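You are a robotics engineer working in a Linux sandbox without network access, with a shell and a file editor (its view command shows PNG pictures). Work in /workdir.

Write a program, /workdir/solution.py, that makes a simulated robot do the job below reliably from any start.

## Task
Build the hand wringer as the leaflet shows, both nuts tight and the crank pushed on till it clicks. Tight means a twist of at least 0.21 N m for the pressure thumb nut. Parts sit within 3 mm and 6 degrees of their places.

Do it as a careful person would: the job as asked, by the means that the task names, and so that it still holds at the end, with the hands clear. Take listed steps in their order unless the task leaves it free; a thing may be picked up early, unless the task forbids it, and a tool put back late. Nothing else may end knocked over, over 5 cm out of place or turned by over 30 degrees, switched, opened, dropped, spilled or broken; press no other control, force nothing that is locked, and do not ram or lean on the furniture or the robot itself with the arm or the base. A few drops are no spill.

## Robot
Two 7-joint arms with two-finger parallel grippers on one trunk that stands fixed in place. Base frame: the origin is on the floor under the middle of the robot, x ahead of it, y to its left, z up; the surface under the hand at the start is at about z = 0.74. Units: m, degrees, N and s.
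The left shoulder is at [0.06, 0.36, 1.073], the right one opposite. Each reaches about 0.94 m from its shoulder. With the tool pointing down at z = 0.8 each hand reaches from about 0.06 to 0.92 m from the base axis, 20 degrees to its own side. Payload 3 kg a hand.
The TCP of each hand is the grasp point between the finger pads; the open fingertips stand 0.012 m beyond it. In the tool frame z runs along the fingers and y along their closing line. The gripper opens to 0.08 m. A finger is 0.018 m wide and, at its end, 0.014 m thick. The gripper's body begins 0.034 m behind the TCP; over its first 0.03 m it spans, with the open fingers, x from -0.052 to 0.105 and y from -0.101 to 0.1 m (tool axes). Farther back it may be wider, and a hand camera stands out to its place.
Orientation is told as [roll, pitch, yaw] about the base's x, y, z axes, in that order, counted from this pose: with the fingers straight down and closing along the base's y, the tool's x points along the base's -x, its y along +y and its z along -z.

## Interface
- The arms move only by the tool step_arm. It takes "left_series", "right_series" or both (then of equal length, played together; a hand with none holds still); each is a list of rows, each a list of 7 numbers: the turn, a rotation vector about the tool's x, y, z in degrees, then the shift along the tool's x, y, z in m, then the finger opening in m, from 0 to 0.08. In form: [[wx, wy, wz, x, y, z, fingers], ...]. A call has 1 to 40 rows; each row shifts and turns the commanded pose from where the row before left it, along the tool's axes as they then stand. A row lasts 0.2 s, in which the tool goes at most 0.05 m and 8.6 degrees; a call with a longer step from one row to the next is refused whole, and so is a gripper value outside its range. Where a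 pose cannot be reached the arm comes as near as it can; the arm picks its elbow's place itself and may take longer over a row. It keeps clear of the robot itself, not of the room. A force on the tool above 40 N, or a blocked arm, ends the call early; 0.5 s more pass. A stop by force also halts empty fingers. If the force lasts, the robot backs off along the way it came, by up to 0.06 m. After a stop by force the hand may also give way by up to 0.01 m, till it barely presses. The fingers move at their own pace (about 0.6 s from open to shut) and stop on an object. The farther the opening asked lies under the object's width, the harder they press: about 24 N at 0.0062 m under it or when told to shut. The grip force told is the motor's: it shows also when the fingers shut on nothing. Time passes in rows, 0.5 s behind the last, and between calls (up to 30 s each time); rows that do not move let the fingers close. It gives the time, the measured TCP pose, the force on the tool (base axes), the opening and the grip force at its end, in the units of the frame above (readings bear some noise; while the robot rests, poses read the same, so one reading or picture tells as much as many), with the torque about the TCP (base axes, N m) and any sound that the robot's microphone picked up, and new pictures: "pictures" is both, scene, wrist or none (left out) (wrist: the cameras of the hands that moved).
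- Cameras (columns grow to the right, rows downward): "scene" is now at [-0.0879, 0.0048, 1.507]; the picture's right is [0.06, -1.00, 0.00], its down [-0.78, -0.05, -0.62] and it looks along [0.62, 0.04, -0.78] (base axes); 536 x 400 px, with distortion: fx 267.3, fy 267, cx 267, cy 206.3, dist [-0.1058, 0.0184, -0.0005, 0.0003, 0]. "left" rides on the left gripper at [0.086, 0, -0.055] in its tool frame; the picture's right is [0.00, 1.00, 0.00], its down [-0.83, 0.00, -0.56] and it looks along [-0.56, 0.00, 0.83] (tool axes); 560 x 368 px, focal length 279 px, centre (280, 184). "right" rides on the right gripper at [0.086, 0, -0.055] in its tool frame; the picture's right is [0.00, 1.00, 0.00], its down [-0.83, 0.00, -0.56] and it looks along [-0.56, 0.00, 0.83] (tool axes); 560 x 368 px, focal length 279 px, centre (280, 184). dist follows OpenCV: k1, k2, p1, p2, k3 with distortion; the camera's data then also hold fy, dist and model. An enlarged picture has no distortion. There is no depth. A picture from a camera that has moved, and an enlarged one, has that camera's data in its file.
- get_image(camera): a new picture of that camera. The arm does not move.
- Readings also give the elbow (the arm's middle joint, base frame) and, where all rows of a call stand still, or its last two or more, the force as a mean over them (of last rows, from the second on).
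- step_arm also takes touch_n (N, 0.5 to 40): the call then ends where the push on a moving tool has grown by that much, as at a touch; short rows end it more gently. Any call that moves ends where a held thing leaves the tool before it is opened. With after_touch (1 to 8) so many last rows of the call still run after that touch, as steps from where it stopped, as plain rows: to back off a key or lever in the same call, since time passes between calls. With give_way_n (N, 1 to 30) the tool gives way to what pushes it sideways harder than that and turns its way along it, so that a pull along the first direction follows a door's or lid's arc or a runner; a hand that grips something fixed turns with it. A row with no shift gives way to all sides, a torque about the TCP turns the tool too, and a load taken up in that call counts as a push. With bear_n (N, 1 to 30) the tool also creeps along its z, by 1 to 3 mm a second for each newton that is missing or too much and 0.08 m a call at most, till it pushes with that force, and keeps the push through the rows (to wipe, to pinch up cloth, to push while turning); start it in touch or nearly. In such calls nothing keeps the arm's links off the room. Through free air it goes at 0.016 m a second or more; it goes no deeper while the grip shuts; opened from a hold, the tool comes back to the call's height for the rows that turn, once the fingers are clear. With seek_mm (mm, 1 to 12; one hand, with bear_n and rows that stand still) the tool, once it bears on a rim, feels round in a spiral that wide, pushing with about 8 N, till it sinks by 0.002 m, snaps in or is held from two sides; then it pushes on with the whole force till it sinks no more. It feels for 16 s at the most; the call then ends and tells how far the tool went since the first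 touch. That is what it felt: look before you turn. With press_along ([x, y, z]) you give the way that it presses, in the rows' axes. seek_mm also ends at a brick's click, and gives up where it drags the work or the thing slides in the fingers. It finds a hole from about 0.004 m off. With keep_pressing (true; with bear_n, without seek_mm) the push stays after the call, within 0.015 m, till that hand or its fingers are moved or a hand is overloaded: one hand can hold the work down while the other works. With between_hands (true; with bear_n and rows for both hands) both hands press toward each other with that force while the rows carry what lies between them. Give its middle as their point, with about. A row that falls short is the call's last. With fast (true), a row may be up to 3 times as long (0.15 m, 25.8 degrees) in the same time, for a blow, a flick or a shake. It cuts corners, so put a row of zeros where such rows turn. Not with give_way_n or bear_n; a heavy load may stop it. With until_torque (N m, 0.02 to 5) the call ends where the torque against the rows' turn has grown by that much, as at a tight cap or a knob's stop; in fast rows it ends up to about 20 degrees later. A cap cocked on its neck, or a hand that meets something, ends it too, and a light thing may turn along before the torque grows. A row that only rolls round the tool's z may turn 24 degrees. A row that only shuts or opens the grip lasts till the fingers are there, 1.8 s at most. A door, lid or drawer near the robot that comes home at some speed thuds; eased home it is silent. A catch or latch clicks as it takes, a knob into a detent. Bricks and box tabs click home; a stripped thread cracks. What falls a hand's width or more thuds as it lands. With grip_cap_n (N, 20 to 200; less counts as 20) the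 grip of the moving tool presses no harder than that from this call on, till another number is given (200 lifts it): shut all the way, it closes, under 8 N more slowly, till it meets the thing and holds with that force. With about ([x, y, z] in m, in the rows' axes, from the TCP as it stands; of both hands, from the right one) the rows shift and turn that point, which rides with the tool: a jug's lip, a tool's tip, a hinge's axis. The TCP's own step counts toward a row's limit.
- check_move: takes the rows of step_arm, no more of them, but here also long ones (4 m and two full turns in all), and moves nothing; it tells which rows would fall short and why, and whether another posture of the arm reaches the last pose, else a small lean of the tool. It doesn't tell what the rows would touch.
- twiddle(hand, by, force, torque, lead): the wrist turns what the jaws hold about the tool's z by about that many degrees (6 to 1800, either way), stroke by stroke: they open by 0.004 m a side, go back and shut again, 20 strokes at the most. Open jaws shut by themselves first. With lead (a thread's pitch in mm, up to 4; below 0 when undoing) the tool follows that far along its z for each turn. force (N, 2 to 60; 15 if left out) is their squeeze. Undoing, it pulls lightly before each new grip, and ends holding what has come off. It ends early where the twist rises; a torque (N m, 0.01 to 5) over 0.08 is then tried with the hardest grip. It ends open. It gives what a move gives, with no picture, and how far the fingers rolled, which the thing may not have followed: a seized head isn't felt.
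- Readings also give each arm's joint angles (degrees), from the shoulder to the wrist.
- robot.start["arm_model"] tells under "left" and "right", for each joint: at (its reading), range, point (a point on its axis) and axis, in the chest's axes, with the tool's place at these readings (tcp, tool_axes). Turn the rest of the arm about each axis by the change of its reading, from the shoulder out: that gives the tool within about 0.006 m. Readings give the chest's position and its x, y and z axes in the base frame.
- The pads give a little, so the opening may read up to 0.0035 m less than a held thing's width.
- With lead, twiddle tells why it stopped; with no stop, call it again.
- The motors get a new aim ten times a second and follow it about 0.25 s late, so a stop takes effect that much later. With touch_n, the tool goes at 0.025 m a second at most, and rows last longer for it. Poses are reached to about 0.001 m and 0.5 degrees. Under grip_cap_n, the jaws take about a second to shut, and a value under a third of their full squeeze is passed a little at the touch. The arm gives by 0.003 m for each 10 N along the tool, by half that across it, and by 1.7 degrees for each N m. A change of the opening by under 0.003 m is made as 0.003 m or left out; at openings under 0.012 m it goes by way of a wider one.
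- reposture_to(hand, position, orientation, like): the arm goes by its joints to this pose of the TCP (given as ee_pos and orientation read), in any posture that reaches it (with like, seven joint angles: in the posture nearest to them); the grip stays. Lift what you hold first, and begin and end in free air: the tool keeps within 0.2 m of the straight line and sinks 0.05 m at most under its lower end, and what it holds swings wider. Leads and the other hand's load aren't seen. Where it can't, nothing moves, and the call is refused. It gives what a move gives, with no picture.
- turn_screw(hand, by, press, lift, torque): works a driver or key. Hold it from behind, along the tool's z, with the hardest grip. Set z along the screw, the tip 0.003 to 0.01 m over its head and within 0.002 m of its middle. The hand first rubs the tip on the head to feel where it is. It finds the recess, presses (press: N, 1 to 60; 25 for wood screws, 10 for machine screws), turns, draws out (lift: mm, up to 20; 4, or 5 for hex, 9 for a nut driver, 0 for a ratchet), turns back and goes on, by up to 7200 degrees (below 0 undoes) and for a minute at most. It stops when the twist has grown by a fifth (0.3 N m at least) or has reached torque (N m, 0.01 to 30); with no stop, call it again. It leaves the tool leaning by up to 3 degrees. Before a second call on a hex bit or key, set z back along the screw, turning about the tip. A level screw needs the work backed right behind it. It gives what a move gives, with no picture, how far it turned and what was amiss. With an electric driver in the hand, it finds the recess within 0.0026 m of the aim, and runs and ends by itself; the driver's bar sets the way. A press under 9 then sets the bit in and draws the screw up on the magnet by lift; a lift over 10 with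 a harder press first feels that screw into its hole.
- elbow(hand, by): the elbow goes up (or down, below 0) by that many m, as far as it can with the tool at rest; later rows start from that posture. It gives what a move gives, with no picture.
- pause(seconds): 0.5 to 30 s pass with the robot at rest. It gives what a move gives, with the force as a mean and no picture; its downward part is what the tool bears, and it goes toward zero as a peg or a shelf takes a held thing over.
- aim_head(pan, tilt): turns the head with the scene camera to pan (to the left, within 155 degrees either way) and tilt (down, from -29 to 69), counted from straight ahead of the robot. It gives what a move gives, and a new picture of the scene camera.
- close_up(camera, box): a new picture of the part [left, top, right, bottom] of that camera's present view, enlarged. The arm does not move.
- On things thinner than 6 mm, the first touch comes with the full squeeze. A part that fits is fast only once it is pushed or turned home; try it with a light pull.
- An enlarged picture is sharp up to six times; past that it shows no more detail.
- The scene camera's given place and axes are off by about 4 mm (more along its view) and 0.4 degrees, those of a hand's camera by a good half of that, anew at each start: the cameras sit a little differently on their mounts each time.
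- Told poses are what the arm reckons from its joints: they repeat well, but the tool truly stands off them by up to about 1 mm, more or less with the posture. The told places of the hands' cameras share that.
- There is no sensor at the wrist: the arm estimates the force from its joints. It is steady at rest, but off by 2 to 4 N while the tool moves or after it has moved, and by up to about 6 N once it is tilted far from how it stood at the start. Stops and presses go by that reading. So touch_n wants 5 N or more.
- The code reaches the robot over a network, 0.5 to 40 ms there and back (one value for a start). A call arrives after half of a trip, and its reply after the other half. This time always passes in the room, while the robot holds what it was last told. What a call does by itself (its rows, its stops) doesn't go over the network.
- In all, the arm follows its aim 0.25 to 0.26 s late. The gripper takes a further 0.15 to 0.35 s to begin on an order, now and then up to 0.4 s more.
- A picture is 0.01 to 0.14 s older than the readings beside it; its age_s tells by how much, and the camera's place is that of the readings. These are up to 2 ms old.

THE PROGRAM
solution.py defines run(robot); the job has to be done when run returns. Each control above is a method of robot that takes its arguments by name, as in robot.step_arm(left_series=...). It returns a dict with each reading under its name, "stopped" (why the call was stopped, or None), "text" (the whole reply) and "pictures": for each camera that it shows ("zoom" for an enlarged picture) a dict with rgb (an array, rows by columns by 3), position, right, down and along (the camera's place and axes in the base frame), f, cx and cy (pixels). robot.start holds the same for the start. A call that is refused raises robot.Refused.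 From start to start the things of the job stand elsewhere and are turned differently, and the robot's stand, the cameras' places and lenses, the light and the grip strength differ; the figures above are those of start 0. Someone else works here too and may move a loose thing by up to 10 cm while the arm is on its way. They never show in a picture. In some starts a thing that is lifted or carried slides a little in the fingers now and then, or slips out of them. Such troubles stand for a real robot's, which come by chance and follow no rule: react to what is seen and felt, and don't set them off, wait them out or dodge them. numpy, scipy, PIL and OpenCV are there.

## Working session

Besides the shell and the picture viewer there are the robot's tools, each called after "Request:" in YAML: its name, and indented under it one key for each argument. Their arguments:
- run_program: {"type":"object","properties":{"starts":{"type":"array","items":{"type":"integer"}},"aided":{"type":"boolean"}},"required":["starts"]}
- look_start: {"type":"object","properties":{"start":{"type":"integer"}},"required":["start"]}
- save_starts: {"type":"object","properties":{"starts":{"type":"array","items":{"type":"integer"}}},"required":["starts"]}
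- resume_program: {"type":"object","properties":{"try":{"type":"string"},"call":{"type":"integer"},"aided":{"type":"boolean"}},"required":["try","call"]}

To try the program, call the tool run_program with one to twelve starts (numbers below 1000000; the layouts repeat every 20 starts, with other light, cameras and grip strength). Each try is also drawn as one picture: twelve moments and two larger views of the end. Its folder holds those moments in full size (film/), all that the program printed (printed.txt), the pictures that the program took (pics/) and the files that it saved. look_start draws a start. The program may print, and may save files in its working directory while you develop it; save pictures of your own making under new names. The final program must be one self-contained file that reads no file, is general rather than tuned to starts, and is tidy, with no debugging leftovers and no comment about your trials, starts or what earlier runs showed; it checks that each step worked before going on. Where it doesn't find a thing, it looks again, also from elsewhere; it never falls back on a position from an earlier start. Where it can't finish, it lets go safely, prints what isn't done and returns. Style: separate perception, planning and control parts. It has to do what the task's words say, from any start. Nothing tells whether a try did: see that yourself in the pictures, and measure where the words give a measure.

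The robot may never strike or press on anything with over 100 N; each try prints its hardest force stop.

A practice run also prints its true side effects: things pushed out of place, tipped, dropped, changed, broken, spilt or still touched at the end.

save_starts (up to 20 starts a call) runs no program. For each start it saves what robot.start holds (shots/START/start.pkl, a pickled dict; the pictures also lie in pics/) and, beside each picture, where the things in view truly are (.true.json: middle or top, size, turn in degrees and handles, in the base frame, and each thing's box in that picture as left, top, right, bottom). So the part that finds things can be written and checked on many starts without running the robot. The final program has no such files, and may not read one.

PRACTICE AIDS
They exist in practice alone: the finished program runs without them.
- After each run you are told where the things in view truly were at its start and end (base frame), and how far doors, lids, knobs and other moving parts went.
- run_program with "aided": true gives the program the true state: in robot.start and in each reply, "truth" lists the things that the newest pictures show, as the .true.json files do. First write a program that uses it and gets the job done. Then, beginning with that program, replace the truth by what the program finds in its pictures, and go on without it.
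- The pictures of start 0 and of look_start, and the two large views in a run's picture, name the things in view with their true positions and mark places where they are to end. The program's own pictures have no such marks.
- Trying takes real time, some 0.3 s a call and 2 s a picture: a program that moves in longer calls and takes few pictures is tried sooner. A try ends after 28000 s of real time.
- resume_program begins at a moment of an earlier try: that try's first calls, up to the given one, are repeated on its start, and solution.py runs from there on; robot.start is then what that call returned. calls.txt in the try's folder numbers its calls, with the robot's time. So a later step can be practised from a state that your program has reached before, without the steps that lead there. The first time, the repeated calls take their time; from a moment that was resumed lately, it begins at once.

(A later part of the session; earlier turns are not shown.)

```bash
cd /workdir; cat src/40_planning.py
```

```text
# ---------------------------------------------------------------- planning

HANDS = ("left", "right")
SIDE = {"left": 1, "right": -1}
DOWN = np.diag([-1.0, 1.0, -1.0, 1.0])
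CAMERA = at_mm(86, 0, -55) @ turn(Y, -34.2) @ turn(Z, 90)
ARM_REACH, FLANGE, WRIST_OFFSET, WRIST_SPAN = 0.719, 0.207, 0.088, 152
SHOULDER, WRIST_RADIUS = np.array([0.06, 0.36, 0]), 0.06
WIDE_OPEN, NUT_OPENING = 0.08, 0.045
MIN_CLEARANCE = 3 * MM
THIN_WALL = 3 * MM
EASY_COST, RELAY_COST = 5.5, 12
LONGEST_SHOVE, RUN_UP = 0.06, 0.012


def tool_pose(position, yaw, pitch=0.0):
    return shift(position) @ turn(Z, yaw) @ turn(Y, pitch) @ DOWN


PARKED = {hand: tool_pose([0.3, 0.58 * side, 1.08], 0) for hand, side in SIDE.items()}


def wrist_centre(hand, tool):
    """Where the wrist's housing stands out from the tool's axis, toward the shoulder."""
    axis = tool[:3, 2]
    flange = tool[:3, 3] - FLANGE * axis
    home = (SHOULDER * [1, SIDE[hand], 1] - flange) * [1, 1, 0]
    return flange + WRIST_OFFSET * unit(home - (home @ axis) * axis)


def other_hand(hand):
    return HANDS[1 - HANDS.index(hand)]


def viewing_pose(eye, yaw, slant):
    """The tool pose with its camera at the eye, looking toward yaw, slanted from straight down."""
    return moved_to(tool_pose(eye, yaw, 34.2 - slant) @ CAMERA, eye) @ inverse(CAMERA)


def backed_off(tool, length):
    """The tool drawn back as nearly straight up as the fingers allow."""
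    return shift(length * unit(Z - tool[2, 1] * tool[:3, 1])) @ tool


def righted(tool):
    """The tool rolled about its grasp point until it closes level."""
    return turned(tool, unit(np.cross(Z, tool[:3, 1])), np.degrees(np.arcsin(tool[2, 1])))


def lean_of(tools):
    return np.degrees(np.arccos(np.clip(-tools[..., 2, 2], -1, 1)))


class Reach:
    """What one arm can reach, and smooth ways between its poses."""

    def __init__(self, hand, chest):
        self.side = SIDE[hand]
        self.shoulder = np.asarray(chest) + SHOULDER * [1, self.side, 1]

    def slack(self, tools):
        """How far the arm is from being stretched."""
        axis = tools[..., :3, 2]
        home = self.shoulder - tools[..., :3, 3] + FLANGE * axis
        aside = home - np.sum(home * axis, -1, keepdims=True) * axis
        return ARM_REACH - np.linalg.norm(home - WRIST_OFFSET * unit(aside), axis=-1)

    def yaw(self, tools):
        """The tool's yaw within the wrist's range, and its offset from mid range."""
        across, axis = tools[..., :3, 0], tools[..., :3, 2]
        middle = heading(tools[..., :3, 3] - FLANGE * axis - self.shoulder) - 45 * self.side
        offset = (heading(-across - axis * across[..., 2:] / (1 - axis[..., 2:])) - middle + 180) % 360 - 180
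        return middle + offset, offset

    def wrist(self, tool):
        """The tool's yaw and its lean as a rotation vector in degrees."""
        yaw = self.yaw(tool)[0]
        return yaw, apply(turn(Z, -yaw), unit(np.cross(-Z, tool[:3, 2])) * lean_of(tool))

    def strain(self, tools):
        """A cost that grows toward the arm's limits and is infinite beyond them."""
        slack, offset = self.slack(tools), np.abs(self.yaw(tools)[1])
        outward = np.maximum(0, np.sum(tools[..., :2, 2] * unit(tools[..., :2, 3] - self.shoulder[:2]), -1))
        stretched, folded = np.maximum(0, 1 - slack / 0.05), np.maximum(0, slack + 0.15 * outward - 0.42) / 0.06
        cost = (offset / 130) ** 4 + 2 * stretched ** 2 + folded ** 2 + 0.5 * (ARM_REACH - slack)
        return np.where((slack > 2 * MM) & (offset < WRIST_SPAN), cost, np.inf)

    def line(self, start, goal, pace=1.0):
        """Poses for the rows of a straight move, which sets out and arrives gently."""
        (yaw, lean), (end_yaw, end_lean) = self.wrist(start), self.wrist(goal)
        swing = np.hypot(end_yaw - yaw, np.linalg.norm(end_lean - lean))
        length = max(distance(start, goal) / 0.045, swing / 7.6) / pace
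        strides = np.r_[0.6, np.ones(int(np.ceil(max(0.0, length - 1.5)))), 0.6, 0.3] if length > 0.3 else np.ones(1)
        return [shift(start[:3, 3] + share * (goal[:3, 3] - start[:3, 3])) @ turn(Z, yaw + share * (end_yaw - yaw))
                @ turn(lean + share * (end_lean - lean), 1) @ DOWN for share in np.cumsum(strides) / strides.sum()]


class Obstacles:
    """Points on everything that the hand has to keep clear of, and the table."""

    HAND_POINTS = np.vstack([solid.surface(0.1) for solid in HAND_BODY])

    def __init__(self, things, boards, bumps=()):
        self.bumps = bumps
        tops = [board.surface(6 * MM) for board in boards]
        self.points = np.vstack([thing.points() for thing in things] + [p[p[:, 2] > TABLE_Z + 8 * MM] for p in tops]
                                + [np.empty((0, 3))])
        self.tree = cKDTree(self.points)

    def clearance(self, hand, tool, opening):
        """The least gap round the hand and its wrist; the fingertips may come closer than the rest."""
        if sum(distance(tool, bump) < 0.015 and angle(tool, bump) < 18 for bump in self.bumps) > 1:
            return 0.0
        local, wrist = apply(inverse(tool), self.points), wrist_centre(hand, tool)
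        local = local[(np.abs(local[:, 0]) < 0.135) & (np.abs(local[:, 1]) < 0.125) & (local[:, 2] < 0.03)]
        gaps = [apply(tool, self.HAND_POINTS)[:, 2].min() - TABLE_Z, 0.02,
                min(self.tree.query(wrist)[0], wrist[2] - TABLE_Z) - WRIST_RADIUS]
        gaps += [solid.gap(local).min(initial=1) for solid in HAND_BODY]
        local = local[np.abs(local[:, 0]) < 0.03]
        for solid in fingers(opening):
            tip = solid.placed(tool)
            above = tip.pose[2, 3] - np.abs(tip.pose[2, :3]) @ tip.half - TABLE_Z
            gaps += [solid.gap(local).min(initial=1) + 2.5 * MM, above + 2.5 * MM]
        return min(gaps)

    def top_along(self, start, goal, radius):
        """The height of the tallest thing near the line between two places."""
        way, offsets = (goal - start)[:2], self.points[:, :2] - start[:2]
        share = np.clip(offsets @ way / (way @ way + 1e-12), 0, 1)
        return self.points[np.linalg.norm(offsets - share[:, None] * way, axis=1) < radius, 2].max(initial=TABLE_Z)

    def detour(self, start, goal, load=None):
        """Corners of a way up, over everything and down; load is the held thing's points in the tool frame."""
        carried = [self.HAND_POINTS, fingers(WIDE_OPEN)[0].surface(1)] + ([] if load is None else [load])
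        depth = max(-(points @ pose[2, :3]).min() for points in carried for pose in (start, goal))
        level = self.top_along(start[:3, 3], goal[:3, 3], 0.145) + depth + 0.025
        return [raised(pose, level - pose[2, 3]) for pose in (start, goal) if pose[2, 3] < level - MM] + [goal]


def obstacles_in(scene, *ignored):
    return Obstacles(scene.besides(*ignored), scene.ground.boards if scene.ground else [], scene.bumps)


@dataclass(eq=False)
class Grasp:
    """The tool's pose in the frame of the thing, and the width between the pads; a makeshift only moves it about."""
    pose: np.ndarray
    width: float
    cost: float = 0.0
    makeshift: bool = False


def grasp_pose(closing, approach, lean):
    pose = np.eye(4)
    pose[:3, :3] = np.c_[np.cross(closing, approach), closing, approach]
    return pose @ turn(Y, lean)


def all_round_grasps(half, closings):
    """Grasps of a small box from every side, the pads 12 mm or a little less over it."""
    result = []
    for closing, cost in closings:
        for lean, back in itertools.product(range(0, 360, 5), (0, 2.5, 5)):
            pose = grasp_pose(closing, X if closing[2] else -Z, lean)
            rim = np.min(half / (np.abs(pose[:3, 2]) + 1e-9))
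            pose = pose @ shift(-Z * (rim + back * MM))
            result.append(Grasp(pose, 2 * abs(closing @ half), cost + 0.025 * back ** 2))
    return result


def lengthwise_grasps(width, height, variants, shallower):
    """Grasps across a long part: variants are leans (camera up) with offsets toward the camera."""
    return [Grasp(at_mm(-side * offset, 0, height + back) @ grasp_pose(side * Y, -Z, lean), width * MM,
                  0.1 * rank + back / 2)
            for side in (-1, 1) for rank, (lean, offset) in enumerate(variants) for back in shallower]


def make_grasps():
    closings = [(side * axis, cost) for axis, cost in ((X, 0), (Y, 0.5), (Z, 0.5)) for side in (-1, 1)]
    grasps = {shape: all_round_grasps(shape.solids[0].half, closings) for shape in BLOCKS}
    for grasp in grasps[BUFFER]:
        grasp.makeshift = grasp.width > 0.05  # squeezed lengthwise, its holes no longer match the rods
    grasps[NUT] = all_round_grasps(np.array([12, 14.5, 7]) * MM, [(Y, 0)])
    grasps[TRAY] = lengthwise_grasps(56, 10.5, ((15, -8), (20, -2)), (0, 3))
    grasps[TRAY] += [Grasp(at_mm(0, wall, 11) @ grasp_pose(side * Y, -Z, 0), THIN_WALL, 3, True)
                     for wall, side in grid((-26.5, 26.5), (-1, 1))]
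    grasps[BAR] = lengthwise_grasps(54, 9.5, ((20, 15), (10, 20)), (0, 3))
    grasps[DRIVE_ROLLER] = grasps[TOP_ROLLER] = lengthwise_grasps(36, 2, ((20, -4), (15, -8)), (0, 3, 6))
    grasps[CRANK] = [Grasp(turn(X, flip) @ at_mm(-8, 0, 5.5) @ grasp_pose(side * Y, -Z, lean), 21 * MM, cost)
                     for flip in (0, 180) for side, lean, cost in ((-1, -20, 0), (-1, -25, 0.1), (1, 45, 1))]
    for flip, side in grid((0, 180), (-1, 1)):
        grasps[CRANK] += [Grasp(turn(X, flip) @ at_mm(-8, 0, 5.5) @ grasp_pose(side * Y, -Z, lean), 21 * MM, 1, True)
                          for lean in (-40, -20, 0, 20, 40)]
        on_arm = at_mm(-26.6, -CRANK_THROW / 2) @ turn(X, flip) @ at_mm(z=4.5) @ grasp_pose(side * X, -Z, 0)
        grasps[CRANK].append(Grasp(on_arm, 5.8 * MM, 2, True))
    return grasps


GRASPS = make_grasps()
# The shut fingers with the edge of their tips on the back of the crank's hub.
POKES = [Grasp(HUB @ at_mm(-23.9) @ grasp_pose(side * Y, -Z, lean) @ at_mm(-9 * side, 0, -12), 0.0, cost)
         for side, lean, cost in ((-1, -30, 0), (-1, -22, 0.5), (-1, -40, 0.2), (1, 45, 1))]


@dataclass(eq=False)
class Stance:
    """A hand at a thing; crowding and opening are known once the room round it has been checked."""
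    hand: str
    grasp: Grasp
    tool: np.ndarray
    cost: float
    crowding: float = None
    opening: float = None

    @property
    def pose(self):
        return self.tool @ inverse(self.grasp.pose)

    def resembles(self, other):
        return self.hand == other.hand and distance(self.tool, other.tool) < 0.03 and angle(self.tool, other.tool) < 12


class Planner:
    """Chooses the hands and grasps that take a thing to its seat, by way of the table if need be."""

    def __init__(self, chest):
        self.reach = {hand: Reach(hand, chest) for hand in HANDS}

    def viewpoints(self, thing, cover, obstacles, hands, slant, like=None):
        """Yields hands and tool poses for a clear look at the whole thing, best first."""
        points = thinned(thing.points(), 60)
        middle, options = (points.min(0) + points.max(0)) / 2, []
        from_the_side = thing.fixed and thing.shape.size > 0.1 and thing.shape is not BED
        for yaw, more_slant, farther in itertools.product(range(-180, 180, 20), (0, -15, 15), (0, 0.07)):
            sight = apply(turn(Z, yaw) @ turn(Y, -slant - more_slant), -Z)
            eye = middle - (max(0.19, 1.2 * thing.shape.size) + farther) * sight
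            tool = viewing_pose(eye, yaw, slant + more_slant)
            strains = {hand: self.reach[hand].strain(tool) for hand in hands}
            if min(strains.values()) < np.inf:
                local = apply(inverse(tool @ CAMERA), points)
                seen = np.all(np.abs(local[:, :2]) < local[:, 2:] * [0.92, 0.6], 1)
                seen &= ~hidden(points, eye, [*cover, *(finger.placed(tool) for finger in fingers(WIDE_OPEN))])
                cost = 8 * (1 - seen.mean()) + abs(more_slant) / 30 + 6 * farther
                cost += 2 * abs(tool[:3, 0] @ thing.pose[:3, 0]) * from_the_side
                cost += 0 if like is None else angle(tool, like) / 120
                options += [(cost + strain, hand, tool) for hand, strain in strains.items() if strain < np.inf]
        for _, hand, tool in sorted(options, key=lambda option: option[0]):
            if obstacles.clearance(hand, tool, WIDE_OPEN) > 0.018:
                yield hand, tool

    def stances(self, shape, poses, max_lean, grasps=None):
        """The hands and grasps that reach the thing in these poses, cheapest first."""
        grasps = grasps or GRASPS[shape]
        tools = np.reshape(poses, (-1, 1, 4, 4)) @ np.array([grasp.pose for grasp in grasps])
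        lowest = tools[..., 2, 3] + np.min(tools[..., 2, ::2] @ HAND_PROFILE.T, -1)
        level = np.abs(tools[..., 2, 1]) < 0.5
        handy = level & (lean_of(tools) < max_lean + 0.1) & (lowest > TABLE_Z + MIN_CLEARANCE)
        options = [(grasps[k], tool, 8 * tool[2, 1] ** 2) for k, tool in zip(np.nonzero(handy)[1], tools[handy])]
        options += [(grasp, righted(tool), 0.5 + 2 * cost) for grasp, tool, cost in options if cost > 0.05]
        tools = np.reshape([tool for _, tool, _ in options], (-1, 4, 4))
        hovers = tools.copy()
        hovers[:, 2, 3] = TABLE_Z + 0.2
        result = []
        for hand, reach in self.reach.items():
            strains = np.maximum(reach.strain(tools), reach.strain(hovers)) + lean_of(tools) / 30
            result += [Stance(hand, grasp, tool, strain + cost + grasp.cost)
                       for (grasp, tool, cost), strain in zip(options, strains) if strain < np.inf]
        return sorted(result, key=lambda stance: stance.cost)

    def picks(self, shape, pose, max_lean, grasps=None):
        return self.stances(shape, [pose] if shape.axis is None else shape.equivalents(pose), max_lean, grasps)

    @staticmethod
    def crowding(stance, obstacles, height=0.0):
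        """The cost of a tight fit round the hand, held that much higher; infinite if it does not fit."""
        if stance.crowding is None:
            tool, stance.crowding = raised(stance.tool, height), np.inf
            for spare, cost in ((0.007, 1), (0.012, 0.3), (0.02, 0)):
                opening = min(stance.grasp.width + spare, WIDE_OPEN)
                gap = min(obstacles.clearance(stance.hand, backed_off(tool, back), opening) for back in (0, 0.015))
                cost += 2 * max(0.0, 1 - gap / 0.01) ** 2
                if gap < MIN_CLEARANCE or cost > stance.crowding:
                    break
                stance.crowding, stance.opening = cost, opening
        return stance.crowding

    @staticmethod
    def release_height(seat, stance, obstacles):
        """How far above its seat a block is let go, for the hand to keep clear of the rods."""
        def fits(height):
            gap = obstacles.clearance(stance.hand, raised(stance.tool, height), stance.grasp.width + 0.01)
            return gap > MIN_CLEARANCE + MM

        heights = steps(0, seat.catch, 3 * MM)[::-1] if seat.shape in BLOCKS else [0.0]
        return min(itertools.takewhile(fits, heights), default=heights[0])

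    def insertions(self, seat, bed):
        grasps = [grasp for grasp in GRASPS[seat.shape] if not grasp.makeshift]
        return self.stances(seat.shape, seat.poses(standing(bed)), {NUT: 0, CRANK: 50}.get(seat.shape, 30), grasps)

    def pairs(self, picks, ends, obstacles, end_height=lambda end: 0.0):
        """Yields a pick with a way of setting the thing down in the same grasp, roughly cheapest first."""
        ways = {}
        for end in ends:
            ways.setdefault((end.hand, end.grasp), []).append(end)
        queue = [(pick.cost + end.cost, order, False, pick, end) for order, (pick, end) in
                 enumerate((pick, end) for pick in picks for end in ways.get((pick.hand, pick.grasp), []))]
        heapq.heapify(queue)
        while queue:
            cost, order, checked, pick, end = heapq.heappop(queue)
            if checked:
                yield cost, pick, end
            elif self.crowding(pick, obstacles) < np.inf:
                if end.crowding is None:
                    self.crowding(end, obstacles, end_height(end))
                if end.crowding < np.inf:
                    heapq.heappush(queue, (cost + pick.crowding + end.crowding, order, True, pick, end))

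    def to_seat(self, pose, seat, bed, obstacles, insertions=None):
        """Yields the ways to take the thing from that pose straight to its seat."""
        insertions = insertions or self.insertions(seat, bed)
        grasps = list(dict.fromkeys(end.grasp for end in insertions))
        picks = self.picks(seat.shape, pose, 50, grasps) if grasps else []
        return self.pairs(picks, insertions, obstacles, lambda end: self.release_height(seat, end, obstacles))

    @staticmethod
    def free_spots(ground, obstacles, near, count):
        """Open places on the table and the boards, the roomiest and nearest first."""
        spots = grid(np.arange(0.3, 0.9, 0.015), np.arange(-0.6, 0.6, 0.015))
        low, tall = (cKDTree(obstacles.points[obstacles.points[:, 2] > TABLE_Z + top, :2]) for top in (0.01, 0.06))
        room = np.minimum(ground.room(spots), low.query(spots)[0])
        merit = np.minimum(room, 0.07) + 0.25 * np.minimum(tall.query(spots)[0], 0.15)
        merit -= 0.08 * np.linalg.norm(spots - near[:2], axis=1)
        chosen = []
        for spot in spots[room > 0.03][np.argsort(-merit[room > 0.03])]:
            if len(chosen) < count and all(np.linalg.norm(spot - other) > 0.05 for other in chosen):
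                chosen.append(spot)
        return chosen

    @staticmethod
    def lodgings(shape, rest, spot, ground, obstacles):
        """The poses in which the shape has room to lie at the spot."""
        poses = [shape.resting(rest, yaw, *spot, ground.level(spot)) for r, yaw in shape.attitudes if r is rest][::2]
        outlines = [apply(pose, thinned(shape.points, 200)) for pose in poses]
        return [pose for pose, points in zip(poses, outlines)
                if ground.room(points).min() > 0.006 and obstacles.tree.query(points)[0].min() > 0.01]

    def free_picks(self, shape, pose, obstacles):
        """Yields the best pick with room round it for each hand and grasp."""
        served = set()
        for pick in self.picks(shape, pose, 62):
            if (pick.hand, pick.grasp) not in served and self.crowding(pick, obstacles) < np.inf:
                served.add((pick.hand, pick.grasp))
                yield pick

    def relays(self, shape, picks, spots, ground, obstacles, useful=lambda pose: True):
        """Yields ways to lay the thing down at one of the spots, in a pose that the test finds useful."""
        grasps = list(dict.fromkeys(pick.grasp for pick in picks))
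        for rest, spot in itertools.product(shape.rests, spots if picks else []):
            ways = []
            for pose in filter(useful, self.lodgings(shape, rest, spot, ground, obstacles)):
                ends = self.stances(shape, shape.equivalents(pose), 62, grasps)
                ways += itertools.islice(self.pairs(picks, ends, obstacles), 1)
            yield from sorted(ways, key=lambda way: way[0])[:3]

    def to_open(self, thing, picks, ground, obstacles):
        """Yields ways to lay the thing down elsewhere, the same way up if that can be done."""
        spots = [spot for spot in self.free_spots(ground, obstacles, thing.pose[:3, 3], 12)
                 if np.linalg.norm(spot - thing.pose[:2, 3]) > 0.05]
        return self.relays(thing.shape, picks, spots, ground, obstacles)

    def by_table(self, thing, seat, bed, ground, obstacles):
        """Yields ways to lay the thing down again: ready for its seat, else nearer to that, else in the open."""
        shape, insertions = thing.shape, self.insertions(seat, bed)
        tumbles = shape.tumbles(thing.pose)
        picks = list(self.free_picks(shape, thing.pose, obstacles)) if insertions else []
        spots = self.free_spots(ground, obstacles, (thing.pose[:3, 3] + bed[:3, 3] + [0.45, 0, 0]) / 3, 30)

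        def ready(pose):
            return any(self.to_seat(pose, seat, bed, obstacles, insertions))

        def better(pose):
            return shape.tumbles(pose) < tumbles or ready(pose)

        def promising(way):
            pose = way[2].pose
            easy = [pick for pick in self.picks(shape, pose, 62) if pick.cost < EASY_COST]
            return any(self.relays(shape, easy, [pose[:2, 3]], ground, obstacles, better))

        if tumbles < 2 or shape is CRANK:
            yield from self.relays(shape, picks, spots[:12 if shape.size < 0.1 else None], ground, obstacles, ready)
        yield from self.relays(shape, picks, spots[:12], ground, obstacles, lambda pose: shape.tumbles(pose) < tumbles)
        yield from filter(promising, self.relays(shape, picks, spots[:6], ground, obstacles))
        yield from self.to_open(thing, picks, ground, obstacles)

    @staticmethod
    def lane(points, way, ground, obstacles):
        """How far a thing with these points can slide along the way."""
        upper = points[points[:, 2] > points[:, 2].min() + 6 * MM]
        least = min(obstacles.tree.query(upper)[0].min(), 5 * MM) - MM

        def free(length):
            on_table = ground.table[ground.cells(points + (length + 0.05) * way)].all()
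            return on_table and obstacles.tree.query(upper + length * way)[0].min() >= least

        return max(itertools.takewhile(free, steps(0, LONGEST_SHOVE, 0.01)), default=0.0)

    def strokes(self, behind, way, lengths, around, obstacles):
        """Yields hands, poses of the shut fingers at the place behind a thing, and lengths that they can push."""
        def fits(hand, tool, things):
            return self.reach[hand].strain(tool) < np.inf and things.clearance(hand, tool, 0) > MIN_CLEARANCE

        for hand, yaw, pitch in itertools.product(HANDS, range(0, 360, 15), (0, -20, 20, -40, 40)):
            start = tool_pose(behind, yaw, pitch)
            if fits(hand, start, around) and fits(hand, raised(start, 0.04), around):
                for length in lengths:
                    if not fits(hand, shift((RUN_UP + length) * way) @ start, obstacles):
                        break
                    yield hand, start, length

    def room_at(self, shape, pose, obstacles):
        """The gap round the hand in the roomiest few grasps of a thing in that pose."""
        picks = thinned(np.array(self.picks(shape, pose, 62)), 30)
        gaps = [obstacles.clearance(pick.hand, pick.tool, pick.grasp.width + 0.007) for pick in picks]
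        return np.mean(sorted(gaps)[-4:] or [-1])

    def shoves(self, thing, scene):
        """Hands with the two ends of a stroke that pushes the thing to where there is more room to grasp it."""
        obstacles, around, points = obstacles_in(scene, thing), obstacles_in(scene), thinned(thing.points(), 200)
        foot, options = np.r_[points[:, :2].mean(0), points[:, 2].min()], []
        for way in (apply(turn(Z, course), X) for course in range(0, 360, 15)):
            lengths = steps(0, self.lane(points, way, scene.ground, obstacles), 0.01)[2:]
            behind = foot + (np.min((points - foot) @ way) - 2 * RUN_UP) * way + 0.019 * Z
            strokes = list(self.strokes(behind, way, lengths, around, obstacles)) if len(lengths) else []
            merits = {length: self.room_at(thing.shape, shift(length * way) @ thing.pose, obstacles) + length / 20
                      for length in {length for _, _, length in strokes}}
            options += [(merits[length], hand, start, shift((RUN_UP + length) * way) @ start)
                        for hand, start, length in strokes]
        return [stroke for _, *stroke in sorted(options, key=lambda option: -option[0])]

    def blocker(self, thing, scene):
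        """The loose neighbour that leaves the fingers no room at the thing, or None."""
        if any(self.free_picks(thing.shape, thing.pose, obstacles_in(scene, thing))):
            return None
        tree = cKDTree(thing.points())
        gaps = {other: tree.query(other.points())[0].min() for other in scene.besides(thing) if not other.fixed}
        return min((other for other in gaps if gaps[other] < 0.06), key=gaps.get, default=None)

    def at_nut(self, pose, obstacles):
        """Upright stances over a nut that leave the hand room to turn both ways, best first."""
        options = []
        for (hand, reach), yaw in itertools.product(self.reach.items(), range(0, 360, 15)):
            sweep = np.array([tool_pose(pose[:3, 3] + 9 * MM * Z, yaw + swing) for swing in range(-60, 61, 30)])
            gap = min(obstacles.clearance(hand, raised(tool, 0.02), WIDE_OPEN) for tool in sweep)
            options.append((reach.strain(sweep).max() + 200 * (0.02 - gap), hand, sweep[2]))
        return [(hand, tool) for cost, hand, tool in sorted(options, key=lambda option: option[0]) if cost < np.inf]

    def at_hub(self, seat, bed, obstacles):
        """The stances in which the shut fingers can push the crank home, best first."""
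        stances = self.stances(CRANK, seat.poses(standing(bed))[:1], 50, POKES)
        return [stance for stance in stances if self.crowding(stance, obstacles) < np.inf]

    def assign(self, seats, things, scene):
        """Which thing to take to which seat next, with the pick that it would need."""
        ways = {(seat, thing): next(self.to_seat(thing.pose, seat, scene.bed.pose, obstacles_in(scene, thing)), None)
                for seat in seats for thing in things}
        costs = {pair: (way[0] if way else RELAY_COST) - pair[1].quality for pair, way in ways.items()}
        matchings = [list(zip(*orders)) for orders in
                     itertools.product(itertools.permutations(seats), itertools.permutations(things))]
        pair = min(min(matchings, key=lambda pairs: sum(map(costs.get, pairs))), key=costs.get)
        return *pair, ways[pair] and ways[pair][1]

    def crank_end(self, seats, scene):
        """The bed's pose, turned so that the crank and its roller are easiest to fit."""
        def effort(bed):
            total, built = 0.0, [thing for thing in scene.things if thing.shape is LEAFLET] + [Thing(BED, bed)]
            for seat in seats:
                if seat.shape in (DRIVE_ROLLER, CRANK):
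                    obstacles = Obstacles(built, scene.ground.boards)
                    ends = [end.cost + self.crowding(end, obstacles) for end in self.insertions(seat, bed)[:12]]
                    ways = [next(self.to_seat(t.pose, seat, bed, obstacles), None) for t in scene.loose(seat.shape)]
                    total += min([way[0] for way in ways if way] + [RELAY_COST + min(ends, default=np.inf)])
                built.append(Thing(seat.shape, bed @ seat.pose))
            return total

        return min((scene.bed.pose @ twin for twin in BED.twins), key=effort)
```

```bash
cd /workdir; cat dev/cs.py; python3 dev/cs.py 031_start107 640 770 | cut -c1-170
```

```text
# cs.py run from [to]: compact call list (runs of step_arm / close_up merged)
import sys
L=[l.split() for l in open(f'/workdir/runs/{sys.argv[1]}/calls.txt') if l[0].isdigit()]
a=int(sys.argv[2]); b=int(sys.argv[3]) if len(sys.argv)>3 else 9999
print(' '.join(f"{l[0]}@{float(l[1]):.0f}:{ {'step_arm':'s','close_up':'Z','check_move':'c'}.get(l[3],l[3].upper()[:6])}" for l in L if a<=int(l[0])<=b))
640@800:s 641@801:s 642@801:Z 643@803:s 644@804:s 645@806:s 646@807:s 647@808:s 648@808:Z 649@811:s 650@812:s 651@812:Z 652@813:s 653@814:s 654@814:Z 655@816:s 656@818:s 
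```

```bash
cd /workdir; head -5 runs/031_start107/calls.txt; python3 dev/cs.py 031_start107 600 830; ls runs/031_start107/pics | grep png | tr '\n' ' ' | cut -c1-6000
```

```text
1 1.8 s step_arm
2 2.5 s step_arm
3 2.5 s close_up
4 2.6 s close_up
5 2.6 s close_up
600@752:Z 601@753:s 602@753:Z 603@753:Z 604@753:Z 605@753:Z 606@756:s 607@756:s 608@756:Z 609@756:Z 610@756:Z 611@756:Z 612@757:s 613@757:Z 614@757:Z 615@757:Z 616@758:Z 617@765:s 618@765:c 619@768:s 620@769:s 621@769:Z 622@770:c 623@775:s 624@776:s 625@776:Z 626@778:s 627@779:s 628@781:s 629@782:s 630@786:s 631@787:REPOST 632@788:REPOST 633@790:c 634@793:s 635@794:s 636@795:s 637@795:Z 638@797:c 639@799:s 640@800:s 641@801:s 642@801:Z 643@803:s 644@804:s 645@806:s 646@807:s 647@808:s 648@808:Z 649@811:s 650@812:s 651@812:Z 652@813:s 653@814:s 654@814:Z 655@816:s 656@818:s 657@819:s 658@820:s 659@821:s 660@823:s 661@823:c 662@826:s 663@827:s 664@828:s 665@828:Z 666@830:c 667@834:s 668@834:s 669@834:Z 670@836:s 671@838:s 672@840:s 673@841:s 674@845:s 675@846:REPOST 676@846:REPOST 677@846:c 678@849:s 679@850:s 680@850:Z 681@857:c 682@859:s 683@860:s 684@860:Z 685@862:s 686@863:s 687@865:s 688@866:s 689@867:s 690@867:Z 691@870:s 692@872:s 693@874:s 694@876:s 695@877:s 696@878:s 697@878:c 698@881:s 699@882:s 700@882:Z 701@883:c 702@887:s 703@888:s 704@888:Z 705@890:s 706@892:s 707@893:s 708@895:s 709@899:s 710@901:REPOST 711@901:REPOST 712@902:c 713@905:s 714@906:s 715@906:Z 716@908:c 717@913:s 718@913:s 719@913:Z 720@916:s 721@917:s 722@919:s 723@920:s 724@924:s 725@925:REPOST 726@926:REPOST 727@926:c 728@930:s 729@930:s 730@930:Z 731@936:c 732@938:s 733@939:s 734@940:s 735@940:Z 736@942:c 737@948:s 738@949:s 739@950:s 740@950:Z 741@952:s 742@954:s 743@955:s 744@956:s 745@961:s 746@962:REPOST 747@963:REPOST 748@963:c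 749@966:s 750@968:s 751@968:s 752@968:Z 753@971:c 754@976:s 755@978:s 756@978:s 757@978:Z 758@981:s 759@982:s 760@984:s 761@985:s 762@990:s 763@991:REPOST 764@992:REPOST 765@992:c 766@995:s 767@996:s 768@997:s 769@997:Z 770@1000:c 771@1005:s 772@1007:s 773@1008:s 774@1008:Z 775@1010:s 776@1011:s 777@1013:s 778@1014:s 779@1020:s 780@1020:REPOST 781@1021:REPOST 782@1021:c 783@1025:s 784@1026:s 785@1027:s 786@1027:Z 787@1030:c 788@1036:s 789@1038:s 790@1038:s 791@1038:Z 792@1041:s 793@1042:s 794@1044:s 795@1045:s 796@1050:s 797@1051:REPOST 798@1051:REPOST 799@1052:c 800@1056:s 801@1057:s 802@1058:s 803@1058:Z 804@1061:c 805@1067:s 806@1069:s 807@1070:s 808@1070:Z 809@1072:s 810@1074:s 811@1075:s 812@1077:s 813@1082:s 814@1083:REPOST 815@1084:REPOST 816@1084:c 817@1087:s 818@1089:s 819@1090:s 820@1090:Z 821@1093:c 822@1098:s 823@1101:s 824@1102:s 825@1102:Z 826@1105:s 827@1106:s 828@1108:s 829@1109:s 830@1114:s
000_left.png 000_right.png 000_scene.png 002_left.png 003_zoom.png 004_zoom.png 005_zoom.png 006_zoom.png 007_right.png 008_zoom.png 009_zoom.png 010_zoom.png 011_zoom.png 014_left.png 015_zoom.png 016_zoom.png 017_zoom.png 018_zoom.png 019_right.png 020_zoom.png 021_zoom.png 022_zoom.png 023_zoom.png 028_left.png 029_zoom.png 033_left.png 034_zoom.png 038_left.png 039_zoom.png 044_right.png 045_zoom.png 049_right.png 050_zoom.png 054_right.png 055_zoom.png 060_right.png 061_zoom.png 065_right.png 066_zoom.png 072_right.png 073_zoom.png 076_right.png 077_zoom.png 079_right.png 080_zoom.png 091_right.png 093_zoom.png 098_left.png 099_zoom.png 1003_right.png 1004_zoom.png 1010_left.png 1011_zoom.png 1012_zoom.png 1013_zoom.png 1014_zoom.png 1015_right.png 1016_zoom.png 1017_zoom.png 1018_zoom.png 1019_zoom.png 1021_left.png 1022_zoom.png 1023_zoom.png 1024_zoom.png 1025_zoom.png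 1026_right.png 1027_zoom.png 1028_zoom.png 1029_zoom.png 1030_zoom.png 1035_left.png 1036_zoom.png 103_left.png 1041_right.png 1042_zoom.png 1047_left.png 1048_zoom.png 104_zoom.png 1052_left.png 1054_zoom.png 1056_left.png 1057_zoom.png 1058_zoom.png 1059_zoom.png 1060_zoom.png 1061_right.png 1062_zoom.png 1063_zoom.png 1064_zoom.png 1065_zoom.png 1067_left.png 1068_zoom.png 1069_zoom.png 1070_zoom.png 1071_zoom.png 1072_right.png 1073_zoom.png 1074_zoom.png 1075_zoom.png 1076_zoom.png 1081_left.png 1082_zoom.png 1086_left.png 1087_zoom.png 1091_left.png 1092_zoom.png 1094_left.png 1095_zoom.png 1096_zoom.png 1097_zoom.png 1098_zoom.png 1099_right.png 1100_zoom.png 1101_zoom.png 1102_zoom.png 1103_zoom.png 1105_left.png 1106_zoom.png 1107_zoom.png 1108_zoom.png 1109_zoom.png 1110_right.png 1111_zoom.png 1112_zoom.png 1113_zoom.png 1114_zoom.png 1118_left.png 1119_zoom.png 1122_left.png 1123_zoom.png 1127_left.png 1128_zoom.png 1131_left.png 1132_zoom.png 1136_right.png 1137_zoom.png 1142_left.png 1143_zoom.png 1145_left.png 1146_zoom.png 1147_zoom.png 1148_zoom.png 1149_zoom.png 1150_right.png 1151_zoom.png 1152_zoom.png 1153_zoom.png 1154_zoom.png 1156_left.png 1157_zoom.png 1158_zoom.png 1159_zoom.png 1160_zoom.png 1161_right.png 1162_zoom.png 1163_zoom.png 1164_zoom.png 1165_zoom.png 1169_right.png 1170_zoom.png 1174_right.png 1175_zoom.png 1178_right.png 1179_zoom.png 1182_right.png 1183_zoom.png 1185_left.png 1186_zoom.png 1187_zoom.png 1188_zoom.png 1189_zoom.png 1190_right.png 1191_zoom.png 1192_zoom.png 1193_zoom.png 1194_zoom.png 1196_left.png 1197_zoom.png 1198_zoom.png 1199_zoom.png 1200_zoom.png 1201_right.png 1202_zoom.png 1203_zoom.png 1204_zoom.png 1205_zoom.png 1210_left.png 1211_zoom.png 1215_left.png 1216_zoom.png 1219_left.png 1220_zoom.png 1224_left.png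 1225_zoom.png 127_left.png 128_zoom.png 134_left.png 135_zoom.png 146_left.png 147_zoom.png 150_left.png 151_zoom.png 157_left.png 158_zoom.png 160_left.png 161_zoom.png 163_left.png 164_zoom.png 175_left.png 176_zoom.png 180_right.png 182_zoom.png 186_right.png 187_zoom.png 192_right.png 194_zoom.png 196_right.png 197_zoom.png 199_right.png 200_zoom.png 210_right.png 211_zoom.png 215_right.png 216_zoom.png 219_right.png 220_zoom.png 225_right.png 226_zoom.png 229_right.png 230_zoom.png 232_right.png 233_zoom.png 242_right.png 243_zoom.png 247_right.png 248_zoom.png 251_right.png 252_zoom.png 258_right.png 259_zoom.png 261_right.png 262_zoom.png 264_right.png 265_zoom.png 275_right.png 276_zoom.png 280_left.png 281_zoom.png 285_left.png 286_zoom.png 291_left.png 292_zoom.png 294_left.png 295_zoom.png 297_left.png 298_zoom.png 308_left.png 309_zoom.png 312_left.png 313_zoom.png 317_left.png 318_zoom.png 323_left.png 324_zoom.png 326_left.png 327_zoom.png 330_left.png 331_zoom.png 334_left.png 336_zoom.png 339_left.png 340_zoom.png 348_left.png 349_zoom.png 354_left.png 355_zoom.png 358_left.png 359_zoom.png 364_left.png 365_zoom.png 367_left.png 368_zoom.png 370_left.png 371_zoom.png 380_left.png 381_zoom.png 385_right.png 386_zoom.png 389_right.png 390_zoom.png 396_right.png 397_zoom.png 399_right.png 400_zoom.png 402_right.png 403_zoom.png 408_right.png 409_zoom.png 418_right.png 419_zoom.png 423_right.png 424_zoom.png 427_right.png 428_zoom.png 434_right.png 435_zoom.png 437_right.png 438_zoom.png 440_right.png 441_zoom.png 446_right.png 447_zoom.png 453_right.png 454_zoom.png 460_right.png 461_zoom.png 466_right.png 467_zoom.png 472_right.png 473_zoom.png 478_right.png 479_zoom.png 485_right.png 486_zoom.png 491_right.png 492_zoom.png 497_right.png 498_zoom.png 514_right.png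 515_zoom.png 518_right.png 519_zoom.png 524_right.png 525_zoom.png 527_right.png 528_zoom.png 530_right.png 531_zoom.png 538_right.png 539_zoom.png 548_right.png 549_zoom.png 553_right.png 554_zoom.png 557_right.png 558_zoom.png 564_right.png 565_zoom.png 567_right.png 568_zoom.png 570_right.png 571_zoom.png 579_right.png 580_zoom.png 584_left.png 585_zoom.png 589_left.png 590_zoom.png 593_left.png 594_zoom.png 599_left.png 600_zoom.png 602_left.png 603_zoom.png 606_left.png 607_zoom.png 610_left.png 611_zoom.png 614_left.png 615_zoom.png 624_left.png 625_zoom.png 629_right.png 630_zoom.png 633_right.png 634_zoom.png 644_left.png 645_zoom.png 646_zoom.png 647_zoom.png 648_zoom.png 649_right.png 650_zoom.png 651_zoom.png 652_zoom.png 653_zoom.png 656_left.png 657_zoom.png 658_zoom.png 659_zoom.png 660_zoom.png 661_right.png 662_zoom.png 663_zoom.png 664_zoom.png 665_zoom.png 669_right.png 670_zoom.png 673_right.png 674_zoom.png 685_right.png 686_zoom.png 691_right.png 692_zoom.png 697_right.png 698_zoom.png 700_right.png 701_zoom.png 703_right.png 704_zoom.png 714_right.png 715_zoom.png 718_right.png 719_zoom.png 730_right.png 731_zoom.png 734_right.png 735_zoom.png 740_right.png 741_zoom.png 750_right.png 751_zoom.png 755_right.png 756_zoom.png 766_right.png 767_zoom.png 770_right.png 771_zoom.png 781_right.png 782_zoom.png 787_right.png 788_zoom.png 792_right.png 793_zoom.png 804_right.png 805_zoom.png 809_right.png 810_zoom.png 822_right.png 823_zoom.png 827_right.png 8
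```

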